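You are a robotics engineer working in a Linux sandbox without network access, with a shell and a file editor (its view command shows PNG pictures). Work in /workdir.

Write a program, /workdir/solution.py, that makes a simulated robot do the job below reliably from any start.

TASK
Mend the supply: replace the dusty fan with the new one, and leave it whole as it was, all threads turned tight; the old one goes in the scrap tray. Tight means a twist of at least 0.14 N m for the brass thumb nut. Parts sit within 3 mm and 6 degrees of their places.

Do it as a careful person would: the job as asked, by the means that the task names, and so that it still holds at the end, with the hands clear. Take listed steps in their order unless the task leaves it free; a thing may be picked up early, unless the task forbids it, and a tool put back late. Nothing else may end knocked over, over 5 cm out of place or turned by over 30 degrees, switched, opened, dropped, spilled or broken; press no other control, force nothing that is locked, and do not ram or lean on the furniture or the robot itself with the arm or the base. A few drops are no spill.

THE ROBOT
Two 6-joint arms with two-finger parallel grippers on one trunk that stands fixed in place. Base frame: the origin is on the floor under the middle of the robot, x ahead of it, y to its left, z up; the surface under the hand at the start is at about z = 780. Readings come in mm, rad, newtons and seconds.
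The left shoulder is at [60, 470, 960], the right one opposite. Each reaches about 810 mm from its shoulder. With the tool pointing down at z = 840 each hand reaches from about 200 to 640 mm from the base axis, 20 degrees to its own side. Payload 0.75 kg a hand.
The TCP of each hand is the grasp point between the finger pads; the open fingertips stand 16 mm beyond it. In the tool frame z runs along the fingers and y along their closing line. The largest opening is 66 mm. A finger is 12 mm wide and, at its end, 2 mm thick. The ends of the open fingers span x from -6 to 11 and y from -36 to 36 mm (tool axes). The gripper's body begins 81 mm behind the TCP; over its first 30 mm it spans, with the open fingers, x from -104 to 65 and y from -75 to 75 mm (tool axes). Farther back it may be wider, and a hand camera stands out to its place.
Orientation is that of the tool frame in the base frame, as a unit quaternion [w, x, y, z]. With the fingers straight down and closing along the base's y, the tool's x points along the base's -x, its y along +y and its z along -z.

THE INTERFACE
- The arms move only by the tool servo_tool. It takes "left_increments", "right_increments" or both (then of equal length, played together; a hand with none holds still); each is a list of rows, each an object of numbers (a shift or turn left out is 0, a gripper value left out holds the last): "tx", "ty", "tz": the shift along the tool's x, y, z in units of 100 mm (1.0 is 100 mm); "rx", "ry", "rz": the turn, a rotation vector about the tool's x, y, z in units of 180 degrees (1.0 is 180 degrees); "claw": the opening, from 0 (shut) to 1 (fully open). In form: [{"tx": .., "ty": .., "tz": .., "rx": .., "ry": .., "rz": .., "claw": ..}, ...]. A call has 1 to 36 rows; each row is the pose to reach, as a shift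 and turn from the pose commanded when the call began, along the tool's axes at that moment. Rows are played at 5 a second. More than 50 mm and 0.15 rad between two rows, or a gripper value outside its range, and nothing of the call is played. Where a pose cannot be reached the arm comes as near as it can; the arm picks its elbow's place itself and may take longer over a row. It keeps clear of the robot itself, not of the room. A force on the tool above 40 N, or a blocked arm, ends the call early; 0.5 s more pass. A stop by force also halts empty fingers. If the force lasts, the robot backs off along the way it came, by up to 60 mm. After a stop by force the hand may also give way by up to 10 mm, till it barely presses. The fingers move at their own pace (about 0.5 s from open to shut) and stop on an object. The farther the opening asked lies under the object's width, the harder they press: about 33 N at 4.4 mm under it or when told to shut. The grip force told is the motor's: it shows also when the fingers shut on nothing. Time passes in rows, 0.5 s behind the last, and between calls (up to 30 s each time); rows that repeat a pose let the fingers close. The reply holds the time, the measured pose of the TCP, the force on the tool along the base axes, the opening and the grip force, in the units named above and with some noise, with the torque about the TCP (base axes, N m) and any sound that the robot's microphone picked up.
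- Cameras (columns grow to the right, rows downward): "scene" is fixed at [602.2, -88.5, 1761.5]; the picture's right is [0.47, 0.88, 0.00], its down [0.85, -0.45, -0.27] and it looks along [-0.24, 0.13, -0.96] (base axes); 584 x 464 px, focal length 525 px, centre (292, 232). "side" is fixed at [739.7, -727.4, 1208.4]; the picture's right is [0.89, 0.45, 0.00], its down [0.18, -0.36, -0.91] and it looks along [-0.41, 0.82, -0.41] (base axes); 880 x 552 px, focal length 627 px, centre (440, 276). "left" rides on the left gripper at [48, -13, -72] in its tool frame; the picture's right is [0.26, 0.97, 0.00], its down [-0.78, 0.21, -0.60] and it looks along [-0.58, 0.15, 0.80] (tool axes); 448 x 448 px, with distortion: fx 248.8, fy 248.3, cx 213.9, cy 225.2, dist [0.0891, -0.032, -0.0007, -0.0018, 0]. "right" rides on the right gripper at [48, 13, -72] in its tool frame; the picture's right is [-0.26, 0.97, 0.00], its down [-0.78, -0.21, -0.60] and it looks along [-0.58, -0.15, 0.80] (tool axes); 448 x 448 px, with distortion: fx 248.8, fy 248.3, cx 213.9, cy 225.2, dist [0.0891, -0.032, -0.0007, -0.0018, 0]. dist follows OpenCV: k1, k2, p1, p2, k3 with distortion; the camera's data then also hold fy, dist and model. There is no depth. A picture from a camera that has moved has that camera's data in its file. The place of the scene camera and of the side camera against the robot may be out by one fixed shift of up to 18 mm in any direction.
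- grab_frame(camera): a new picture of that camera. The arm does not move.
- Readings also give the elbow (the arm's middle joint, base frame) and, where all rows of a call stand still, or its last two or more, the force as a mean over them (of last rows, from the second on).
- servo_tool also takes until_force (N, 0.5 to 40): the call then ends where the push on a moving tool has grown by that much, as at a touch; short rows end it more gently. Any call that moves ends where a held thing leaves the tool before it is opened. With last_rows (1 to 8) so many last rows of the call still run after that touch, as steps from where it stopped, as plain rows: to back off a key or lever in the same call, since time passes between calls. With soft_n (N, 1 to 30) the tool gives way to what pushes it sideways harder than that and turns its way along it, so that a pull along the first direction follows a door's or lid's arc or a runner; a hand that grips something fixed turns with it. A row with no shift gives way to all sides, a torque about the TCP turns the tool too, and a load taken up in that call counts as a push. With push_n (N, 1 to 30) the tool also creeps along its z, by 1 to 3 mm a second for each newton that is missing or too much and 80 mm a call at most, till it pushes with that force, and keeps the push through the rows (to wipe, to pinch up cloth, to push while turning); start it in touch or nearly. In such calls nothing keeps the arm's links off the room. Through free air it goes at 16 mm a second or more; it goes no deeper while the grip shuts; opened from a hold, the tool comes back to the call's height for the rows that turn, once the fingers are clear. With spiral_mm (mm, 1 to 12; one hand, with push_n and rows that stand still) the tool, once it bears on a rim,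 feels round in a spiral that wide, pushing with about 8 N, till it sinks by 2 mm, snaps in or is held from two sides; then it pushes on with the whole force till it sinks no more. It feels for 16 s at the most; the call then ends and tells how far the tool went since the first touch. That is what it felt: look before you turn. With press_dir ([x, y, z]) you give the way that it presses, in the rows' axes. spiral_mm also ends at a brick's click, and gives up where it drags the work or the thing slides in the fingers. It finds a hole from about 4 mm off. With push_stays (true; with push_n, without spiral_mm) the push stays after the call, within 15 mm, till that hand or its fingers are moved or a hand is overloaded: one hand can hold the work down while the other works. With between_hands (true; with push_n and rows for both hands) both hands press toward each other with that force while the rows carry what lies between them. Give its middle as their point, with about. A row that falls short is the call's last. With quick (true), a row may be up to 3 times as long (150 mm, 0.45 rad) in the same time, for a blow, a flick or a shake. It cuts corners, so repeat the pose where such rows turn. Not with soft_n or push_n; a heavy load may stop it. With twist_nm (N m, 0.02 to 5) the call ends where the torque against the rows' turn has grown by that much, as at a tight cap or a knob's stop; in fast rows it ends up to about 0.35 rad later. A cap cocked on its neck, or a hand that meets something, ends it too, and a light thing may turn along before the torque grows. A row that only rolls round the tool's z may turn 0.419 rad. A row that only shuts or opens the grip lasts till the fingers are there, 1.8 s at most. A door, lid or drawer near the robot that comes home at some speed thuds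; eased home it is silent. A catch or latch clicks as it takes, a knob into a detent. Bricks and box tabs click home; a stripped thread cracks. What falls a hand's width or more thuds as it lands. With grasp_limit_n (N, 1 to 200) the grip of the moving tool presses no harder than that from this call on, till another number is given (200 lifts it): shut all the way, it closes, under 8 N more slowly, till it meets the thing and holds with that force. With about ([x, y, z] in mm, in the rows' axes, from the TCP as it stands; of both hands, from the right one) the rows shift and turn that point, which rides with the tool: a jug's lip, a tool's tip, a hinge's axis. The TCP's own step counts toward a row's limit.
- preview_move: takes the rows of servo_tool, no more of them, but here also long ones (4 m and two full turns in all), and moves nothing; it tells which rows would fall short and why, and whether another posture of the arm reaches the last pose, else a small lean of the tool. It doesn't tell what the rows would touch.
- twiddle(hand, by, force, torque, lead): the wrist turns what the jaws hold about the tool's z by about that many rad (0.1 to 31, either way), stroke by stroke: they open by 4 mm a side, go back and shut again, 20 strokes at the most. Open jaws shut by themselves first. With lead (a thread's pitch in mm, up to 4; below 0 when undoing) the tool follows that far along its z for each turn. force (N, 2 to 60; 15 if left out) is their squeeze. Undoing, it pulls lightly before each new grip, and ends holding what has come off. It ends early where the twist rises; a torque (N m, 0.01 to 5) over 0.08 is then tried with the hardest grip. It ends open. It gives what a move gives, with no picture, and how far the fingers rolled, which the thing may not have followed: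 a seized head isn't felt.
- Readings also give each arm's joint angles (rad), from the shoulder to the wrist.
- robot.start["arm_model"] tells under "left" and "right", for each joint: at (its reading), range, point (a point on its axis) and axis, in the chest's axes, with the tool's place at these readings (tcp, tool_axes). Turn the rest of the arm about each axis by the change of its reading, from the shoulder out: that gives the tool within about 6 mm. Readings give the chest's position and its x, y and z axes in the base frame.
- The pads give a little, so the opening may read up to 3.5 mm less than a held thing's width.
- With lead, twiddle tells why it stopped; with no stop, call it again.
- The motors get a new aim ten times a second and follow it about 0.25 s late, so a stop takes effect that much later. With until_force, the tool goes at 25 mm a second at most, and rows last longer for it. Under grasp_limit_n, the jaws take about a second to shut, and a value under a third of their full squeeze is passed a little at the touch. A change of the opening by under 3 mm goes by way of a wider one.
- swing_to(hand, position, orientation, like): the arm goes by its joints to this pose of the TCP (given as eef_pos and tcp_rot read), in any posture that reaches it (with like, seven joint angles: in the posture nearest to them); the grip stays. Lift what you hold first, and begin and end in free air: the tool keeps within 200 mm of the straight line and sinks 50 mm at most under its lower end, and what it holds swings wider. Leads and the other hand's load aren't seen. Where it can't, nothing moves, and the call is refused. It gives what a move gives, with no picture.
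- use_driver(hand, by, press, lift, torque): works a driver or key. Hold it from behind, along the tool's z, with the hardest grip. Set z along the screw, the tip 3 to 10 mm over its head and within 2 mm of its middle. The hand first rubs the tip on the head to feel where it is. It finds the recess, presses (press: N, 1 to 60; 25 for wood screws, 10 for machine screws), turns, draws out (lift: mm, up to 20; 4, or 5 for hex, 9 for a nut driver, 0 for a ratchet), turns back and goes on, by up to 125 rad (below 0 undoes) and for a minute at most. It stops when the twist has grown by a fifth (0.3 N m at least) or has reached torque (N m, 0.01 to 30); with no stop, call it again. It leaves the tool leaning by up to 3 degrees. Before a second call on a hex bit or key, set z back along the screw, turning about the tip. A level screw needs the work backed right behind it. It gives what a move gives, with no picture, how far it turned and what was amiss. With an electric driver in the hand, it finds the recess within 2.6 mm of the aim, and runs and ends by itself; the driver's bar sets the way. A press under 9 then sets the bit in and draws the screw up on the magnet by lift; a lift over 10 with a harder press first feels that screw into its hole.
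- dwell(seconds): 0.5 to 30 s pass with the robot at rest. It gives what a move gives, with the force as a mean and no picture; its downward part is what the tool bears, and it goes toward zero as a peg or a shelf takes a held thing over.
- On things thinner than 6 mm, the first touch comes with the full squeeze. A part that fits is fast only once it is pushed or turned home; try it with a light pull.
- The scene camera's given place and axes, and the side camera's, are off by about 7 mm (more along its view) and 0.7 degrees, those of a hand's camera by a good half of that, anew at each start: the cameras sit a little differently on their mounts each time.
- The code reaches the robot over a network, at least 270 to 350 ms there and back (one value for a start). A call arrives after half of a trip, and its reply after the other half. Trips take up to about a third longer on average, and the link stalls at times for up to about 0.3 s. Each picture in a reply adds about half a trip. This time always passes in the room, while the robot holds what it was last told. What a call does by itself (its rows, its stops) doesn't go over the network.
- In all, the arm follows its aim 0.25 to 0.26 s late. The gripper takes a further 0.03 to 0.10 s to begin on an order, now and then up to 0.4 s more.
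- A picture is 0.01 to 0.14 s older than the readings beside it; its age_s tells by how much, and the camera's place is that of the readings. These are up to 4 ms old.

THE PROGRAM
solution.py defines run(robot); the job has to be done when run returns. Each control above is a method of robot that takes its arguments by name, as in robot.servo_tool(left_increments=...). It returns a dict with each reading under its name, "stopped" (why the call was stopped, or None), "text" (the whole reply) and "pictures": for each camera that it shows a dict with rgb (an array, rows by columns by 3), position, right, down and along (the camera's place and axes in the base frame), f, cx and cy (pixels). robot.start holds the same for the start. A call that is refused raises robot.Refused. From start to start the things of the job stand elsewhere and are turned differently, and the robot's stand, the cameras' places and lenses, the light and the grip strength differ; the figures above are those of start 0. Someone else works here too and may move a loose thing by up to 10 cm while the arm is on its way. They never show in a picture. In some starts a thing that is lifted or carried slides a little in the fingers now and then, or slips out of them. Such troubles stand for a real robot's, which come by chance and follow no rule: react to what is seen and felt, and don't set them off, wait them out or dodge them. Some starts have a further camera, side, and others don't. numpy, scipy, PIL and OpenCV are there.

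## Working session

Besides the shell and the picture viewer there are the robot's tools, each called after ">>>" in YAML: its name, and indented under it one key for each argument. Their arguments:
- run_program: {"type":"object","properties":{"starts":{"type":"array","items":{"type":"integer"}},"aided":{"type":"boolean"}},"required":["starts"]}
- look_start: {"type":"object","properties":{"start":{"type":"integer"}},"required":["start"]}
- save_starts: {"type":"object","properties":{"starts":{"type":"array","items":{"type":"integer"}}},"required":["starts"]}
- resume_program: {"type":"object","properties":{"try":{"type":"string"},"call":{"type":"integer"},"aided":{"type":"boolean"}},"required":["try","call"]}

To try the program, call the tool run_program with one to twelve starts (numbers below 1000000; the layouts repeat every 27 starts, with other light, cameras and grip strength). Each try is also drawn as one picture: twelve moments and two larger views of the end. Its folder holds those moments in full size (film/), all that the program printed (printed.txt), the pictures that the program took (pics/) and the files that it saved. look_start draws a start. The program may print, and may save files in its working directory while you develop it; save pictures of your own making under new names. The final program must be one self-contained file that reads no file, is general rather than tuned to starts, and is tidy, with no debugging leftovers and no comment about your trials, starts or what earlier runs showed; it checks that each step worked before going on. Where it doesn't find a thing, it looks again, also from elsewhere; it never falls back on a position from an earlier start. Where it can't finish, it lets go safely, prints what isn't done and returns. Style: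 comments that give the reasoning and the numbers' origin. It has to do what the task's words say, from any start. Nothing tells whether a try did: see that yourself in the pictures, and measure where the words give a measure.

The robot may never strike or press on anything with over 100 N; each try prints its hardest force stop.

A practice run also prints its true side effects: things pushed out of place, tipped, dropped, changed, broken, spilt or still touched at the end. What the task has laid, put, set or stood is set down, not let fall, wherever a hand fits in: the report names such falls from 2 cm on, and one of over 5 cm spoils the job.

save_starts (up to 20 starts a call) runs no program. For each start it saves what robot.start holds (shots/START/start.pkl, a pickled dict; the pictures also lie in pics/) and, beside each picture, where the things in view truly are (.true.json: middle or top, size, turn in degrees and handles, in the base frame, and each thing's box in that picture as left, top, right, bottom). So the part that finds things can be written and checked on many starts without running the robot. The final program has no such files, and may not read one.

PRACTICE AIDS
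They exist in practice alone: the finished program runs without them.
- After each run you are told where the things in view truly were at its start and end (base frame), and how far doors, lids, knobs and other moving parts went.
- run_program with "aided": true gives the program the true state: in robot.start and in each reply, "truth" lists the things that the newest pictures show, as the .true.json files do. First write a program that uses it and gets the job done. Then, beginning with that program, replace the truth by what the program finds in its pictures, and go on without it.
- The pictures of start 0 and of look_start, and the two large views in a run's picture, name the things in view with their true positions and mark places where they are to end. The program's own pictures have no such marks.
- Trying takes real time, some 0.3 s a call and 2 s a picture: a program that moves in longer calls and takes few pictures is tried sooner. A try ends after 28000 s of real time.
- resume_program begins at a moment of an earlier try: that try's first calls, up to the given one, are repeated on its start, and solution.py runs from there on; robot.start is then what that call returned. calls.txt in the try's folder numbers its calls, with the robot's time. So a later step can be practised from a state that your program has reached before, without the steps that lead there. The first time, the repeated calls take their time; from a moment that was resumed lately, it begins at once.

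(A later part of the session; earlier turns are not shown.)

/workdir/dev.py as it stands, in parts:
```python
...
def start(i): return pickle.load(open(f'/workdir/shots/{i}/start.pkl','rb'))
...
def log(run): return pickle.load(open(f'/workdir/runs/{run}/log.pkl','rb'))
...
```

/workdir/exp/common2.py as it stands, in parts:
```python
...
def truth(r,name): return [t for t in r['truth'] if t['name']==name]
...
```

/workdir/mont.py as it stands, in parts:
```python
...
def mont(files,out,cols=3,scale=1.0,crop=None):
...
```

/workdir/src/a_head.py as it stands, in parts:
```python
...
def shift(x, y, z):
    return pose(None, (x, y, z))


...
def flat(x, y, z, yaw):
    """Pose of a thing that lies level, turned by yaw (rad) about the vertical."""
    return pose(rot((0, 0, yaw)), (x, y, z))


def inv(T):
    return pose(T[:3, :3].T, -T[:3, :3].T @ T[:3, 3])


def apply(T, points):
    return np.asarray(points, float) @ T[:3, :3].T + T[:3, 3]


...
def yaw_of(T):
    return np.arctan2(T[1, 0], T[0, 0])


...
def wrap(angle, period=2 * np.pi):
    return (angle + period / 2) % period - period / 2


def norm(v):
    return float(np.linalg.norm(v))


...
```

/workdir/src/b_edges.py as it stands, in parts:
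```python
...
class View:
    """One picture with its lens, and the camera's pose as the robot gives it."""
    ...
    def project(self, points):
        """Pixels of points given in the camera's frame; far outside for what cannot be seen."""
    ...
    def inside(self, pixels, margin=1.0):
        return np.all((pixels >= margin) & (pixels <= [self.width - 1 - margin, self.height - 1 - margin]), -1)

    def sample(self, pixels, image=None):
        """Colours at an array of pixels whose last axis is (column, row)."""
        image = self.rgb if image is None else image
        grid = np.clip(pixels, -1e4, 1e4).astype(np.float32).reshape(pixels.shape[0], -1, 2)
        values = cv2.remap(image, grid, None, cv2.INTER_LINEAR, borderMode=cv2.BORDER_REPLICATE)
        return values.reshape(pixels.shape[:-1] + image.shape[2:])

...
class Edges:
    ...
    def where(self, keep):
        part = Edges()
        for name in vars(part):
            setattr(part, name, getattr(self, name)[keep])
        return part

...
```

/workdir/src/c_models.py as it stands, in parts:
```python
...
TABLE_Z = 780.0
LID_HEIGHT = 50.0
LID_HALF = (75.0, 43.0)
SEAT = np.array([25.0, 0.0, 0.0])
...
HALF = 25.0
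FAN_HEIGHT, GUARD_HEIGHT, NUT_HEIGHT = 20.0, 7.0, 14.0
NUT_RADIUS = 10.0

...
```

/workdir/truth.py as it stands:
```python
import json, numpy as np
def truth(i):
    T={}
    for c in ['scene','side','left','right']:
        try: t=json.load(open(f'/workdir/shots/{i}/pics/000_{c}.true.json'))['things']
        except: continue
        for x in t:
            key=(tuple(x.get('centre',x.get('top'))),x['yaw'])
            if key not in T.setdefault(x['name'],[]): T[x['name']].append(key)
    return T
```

View /workdir/v/m.png

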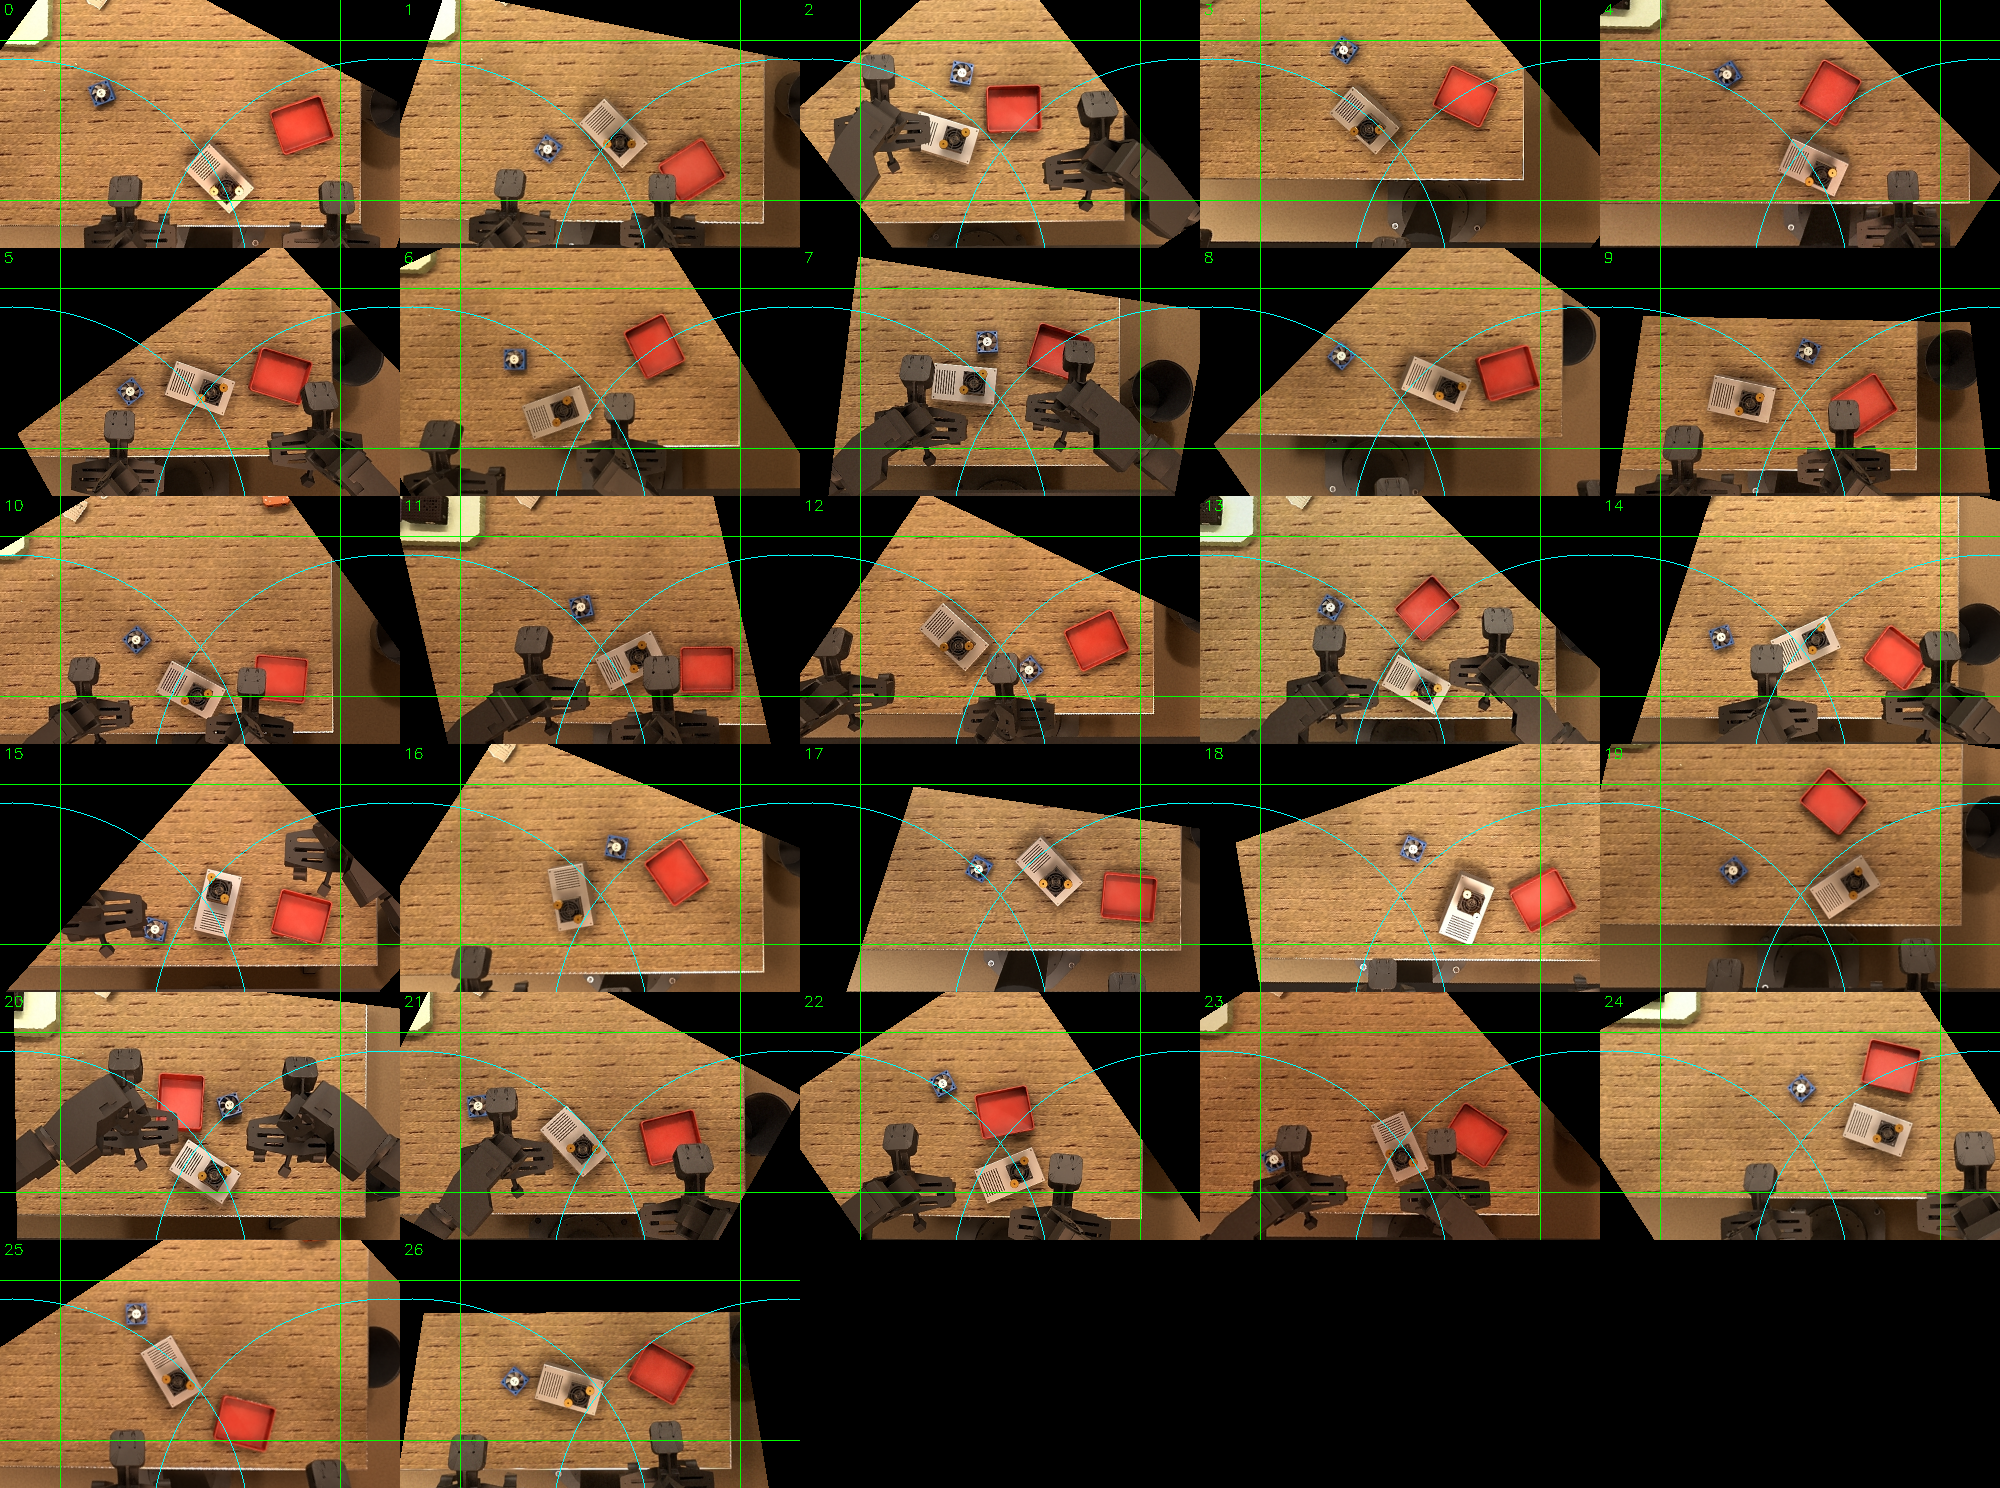

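```bash
cd /workdir && cat > src/g_scene.py <<'EOF'

# ---------------------------------------------------------------------------------------------
# The overview from the scene camera: good to about 25 mm, enough to aim a hand camera
# ---------------------------------------------------------------------------------------------

CELL = 2.5
MAP_X, MAP_Y = np.meshgrid(np.arange(150, 850, CELL), np.arange(-600, 600, CELL))


def table_map(view, height):
    """The picture redrawn on the level plane at this height over the table; black where it ends."""
    pixels = view.project(apply(inv(view.given), np.stack([MAP_X, MAP_Y, 0 * MAP_X + TABLE_Z + height], -1)))
    return view.sample(pixels), view.inside(pixels)


def within(x, y, half_x, half_y):
    return (np.abs(x) < half_x) & (np.abs(y) < half_y)


def supply_pattern(x, y):
    """In blue light the grey lid is bright, its slots less so, the wood dim and the fan dark."""
    return np.select([within(x - SEAT[0], y, 26, 26), within(x + 45, y, 22, 28), within(x, y, *LID_HALF)],
                     [0.25, 0.75, 1.0], 0.45)


def fan_pattern(x, y):
    return within(x, y, HALF, HALF) * np.where(np.hypot(x, y) > 21, 1.0, 0.5)


def tray_pattern(x, y):
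    return within(x, y, *TRAY_HALF) * 1.0


def best_match(image, pattern, half, period, least):
    """Where a pattern shows most strongly with a correlation of at least this much, or None."""
    count = int(half / CELL)
    x, y = np.meshgrid(*[np.arange(-count, count + 1) * CELL] * 2)
    best = (0, None)
    for yaw in np.radians(np.arange(0, period, 4)):
        c, s = np.cos(yaw), np.sin(yaw)
        template = cv2.GaussianBlur(pattern(c * x + s * y, c * y - s * x).astype(np.float32), (0, 0), 0.7)
        likeness = cv2.matchTemplate(image, template, cv2.TM_CCOEFF_NORMED)
        strength = cv2.matchTemplate(image, template, cv2.TM_CCOEFF) * (likeness > least) * likeness ** 4
        row, column = np.array(np.unravel_index(strength.argmax(), strength.shape)) + count
        if strength.max() > best[0]:
            best = (strength.max(), flat(MAP_X[row, column], MAP_Y[row, column], TABLE_Z, yaw))
    return best[1]


def shades(rgb):
    """Colours without their brightness, so that shadows do not count."""
    return rgb / (rgb.sum(-1, keepdims=True) + 0.05)


def supply_in_scene(view):
    place = best_match(table_map(view, LID_HEIGHT)[0][..., 2].copy(), supply_pattern, 90, 360, 0.55)
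    return None if place is None else place @ shift(0, 0, LID_HEIGHT)


def new_fan_in_scene(view):
    shade = shades(table_map(view, FAN_HEIGHT)[0])
    return best_match(shade[..., 2] - shade[..., 0], fan_pattern, 40, 90, 0.6)


def tray_in_scene(view):
    shade = shades(table_map(view, 20)[0])
    return best_match(shade[..., 0] - shade[..., 1], tray_pattern, 90, 180, 0.6)


def bare_table(view):
    """For each cell of the map, the distance (mm) to anything that is not bare table.

    The floor has nearly the wood's colour, but not its grain."""
    rgb, seen = table_map(view, 0)
    light = np.log(rgb.sum(2) + 0.05)
    grain = np.abs(cv2.GaussianBlur(light, (0, 0), 0.7) - cv2.GaussianBlur(light, (0, 0), 2))
    grain = cv2.medianBlur(np.clip(grain * 2000, 0, 255).astype(np.uint8), 11)
    shade = cv2.GaussianBlur(shades(rgb), (0, 0), 1.5)
    middle = seen & within(MAP_X - 500, MAP_Y, 130, 280)
    wood = seen & (np.linalg.norm(shade - np.median(shade[middle], 0), axis=2) < 0.06)
    wood &= grain > 0.4 * np.median(grain[middle & wood])
    wood = cv2.medianBlur(wood.astype(np.uint8), 7)
    return cv2.distanceTransform(np.pad(wood, 1), cv2.DIST_L2, 5)[1:-1, 1:-1] * CELL
EOF
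sed -i 's/^NUT_RADIUS = 10.0/NUT_RADIUS = 10.0\nTRAY_HALF, TRAY_HEIGHT, TRAY_FLOOR = (65.0, 55.0), 28.0, 4.0/' src/c_models.py
cat > t20.py <<'EOF'
from dev import *
import time
ims=[]
for i in range(40):
    v=View(start(i)['pictures']['scene']); T=truth(i); t0=time.time(); out=[]
    for f,n,per in ((supply_in_scene,'power supply',360),(new_fan_in_scene,'new fan',90),(tray_in_scene,'scrap tray',180)):
        P=f(v); t=T.get(n,[((0,0,0),0)])[0]
        out.append(None if P is None else np.r_[P[:2,3]-t[0][:2],wrap(np.degrees(yaw_of(P))-t[1],per)].round().astype(int).tolist())
    B=bare_table(v); print(i,out,round(time.time()-t0,1))
    im=(255*table_map(v,0)[0][:,:,::-1]).astype('u1'); im[B==0]//=3; im[B>45,1]=220
    ims.append(np.ascontiguousarray(im.transpose(1,0,2)[::-1,::-1][:,40:-40]))
mont.mont(ims[:30],'v/m.png',5,1)
EOF
python3 t20.py
```

```text
0 [[0, 4, -2], [3, 7, -1], [-2, 2, -1]] 1.5
1 [[11, -4, -1], [12, -4, 2], [11, -8, -3]] 1.5
2 [[9, -5, 0], [12, -2, 1], [12, -5, 1]] 1.5
3 [[14, -8, -1], [13, -10, 2], [11, -6, -1]] 1.5
4 [[6, -22, -2], [1, -25, 0], [1, -20, 2]] 1.5
5 [[-8, 20, 2], [-7, 20, -2], [-6, 24, -1]] 1.5
6 [[14, 0, -1], [12, -3, 5], [14, 5, 2]] 1.4
7 [[20, 5, -1], [19, 6, 2], [22, 17, 87]] 1.4
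8 [[-11, -8, 0], [-8, -12, -1], [-14, -5, -3]] 1.6
9 [[8, 8, -2], [6, 7, -2], [18, 0, 89]] 1.5
10 [[-29, 18, -1], [-32, 16, 0], [-30, 8, -84]] 1.6
11 [[-6, -18, -1], [-7, -20, -1], [-8, -18, 1]] 1.6
12 [[18, 17, 1], [17, 16, 4], [18, 17, 1]] 1.6
13 [[6, 6, -1], [0, 2, 4], [2, 8, 0]] 1.5
14 [[6, 0, 2], [8, -2, 1], [5, 4, -1]] 1.6
15 [[8, 8, 2], [6, 2, 0], [8, 8, 1]] 1.5
16 [[-14, -6, -1], [-12, -4, -2], [-12, -3, 2]] 1.5
17 [[-6, -5, 1], [-3, -8, 4], [-4, -2, -1]] 1.6
18 [[23, -2, -3], [26, -2, -3], [24, -4, 1]] 1.5
19 [[12, -3, 0], [10, -4, 3], [655, -82, 48]] 1.6
20 [[5, -10, 2], [2, -12, 2], [12, -10, -1]] 1.5
21 [[13, 2, 2], [10, 6, -1], [24, -3, 13]] 1.5
22 [[1, 2, -1], [2, -4, 1], [0, -1, -2]] 1.5
23 [[9, 7, 0], [8, 11, -1], [9, 2, -1]] 1.5
24 [[-2, -4, 2], [-6, -6, 1], [612, -225, 76]] 1.5
25 [[-6, -15, 1], [-7, -15, 1], [-12, -15, 0]] 1.5
26 [[-10, -21, -2], [-10, -22, 3], [-10, -22, 0]] 1.4
27 [[22, 16, -2], [18, 14, -1], [23, 17, -1]] 1.5
28 [[-6, -6, -1], [-8, -6, 2], [-2, -6, 1]] 1.5
29 [[-4, -5, 0], [-6, -4, 1], [-3, -5, 1]] 1.5
30 [[-18, -18, -1], [-14, -13, 2], [-12, -20, -1]] 1.5
31 [[-12, -12, -2], [-14, -12, 0], [-14, -12, 2]] 1.5
32 [[-18, 2, -2], [-14, 2, 6], [-18, 2, -1]] 1.5
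33 [[-16, 5, -1], [-16, 0, -5], [-21, 5, -2]] 1.5
34 [[-10, 12, -1], [-11, 10, 2], [-10, 12, -1]] 1.4
35 [[-4, 0, 0], [-4, -4, 3], [-4, 2, 1]] 1.5
36 [[6, -21, -2], [4, -18, -2], [5, -20, 1]] 1.5
37 [[8, 3, -1], [8, 6, 0], [30, 18, -16]] 1.4
38 [[24, -12, -1], [23, -10, -1], [24, -10, -3]] 1.5
39 [[-10, -10, 1], [-8, -9, 4], [-10, -6, 1]] 1.5
```

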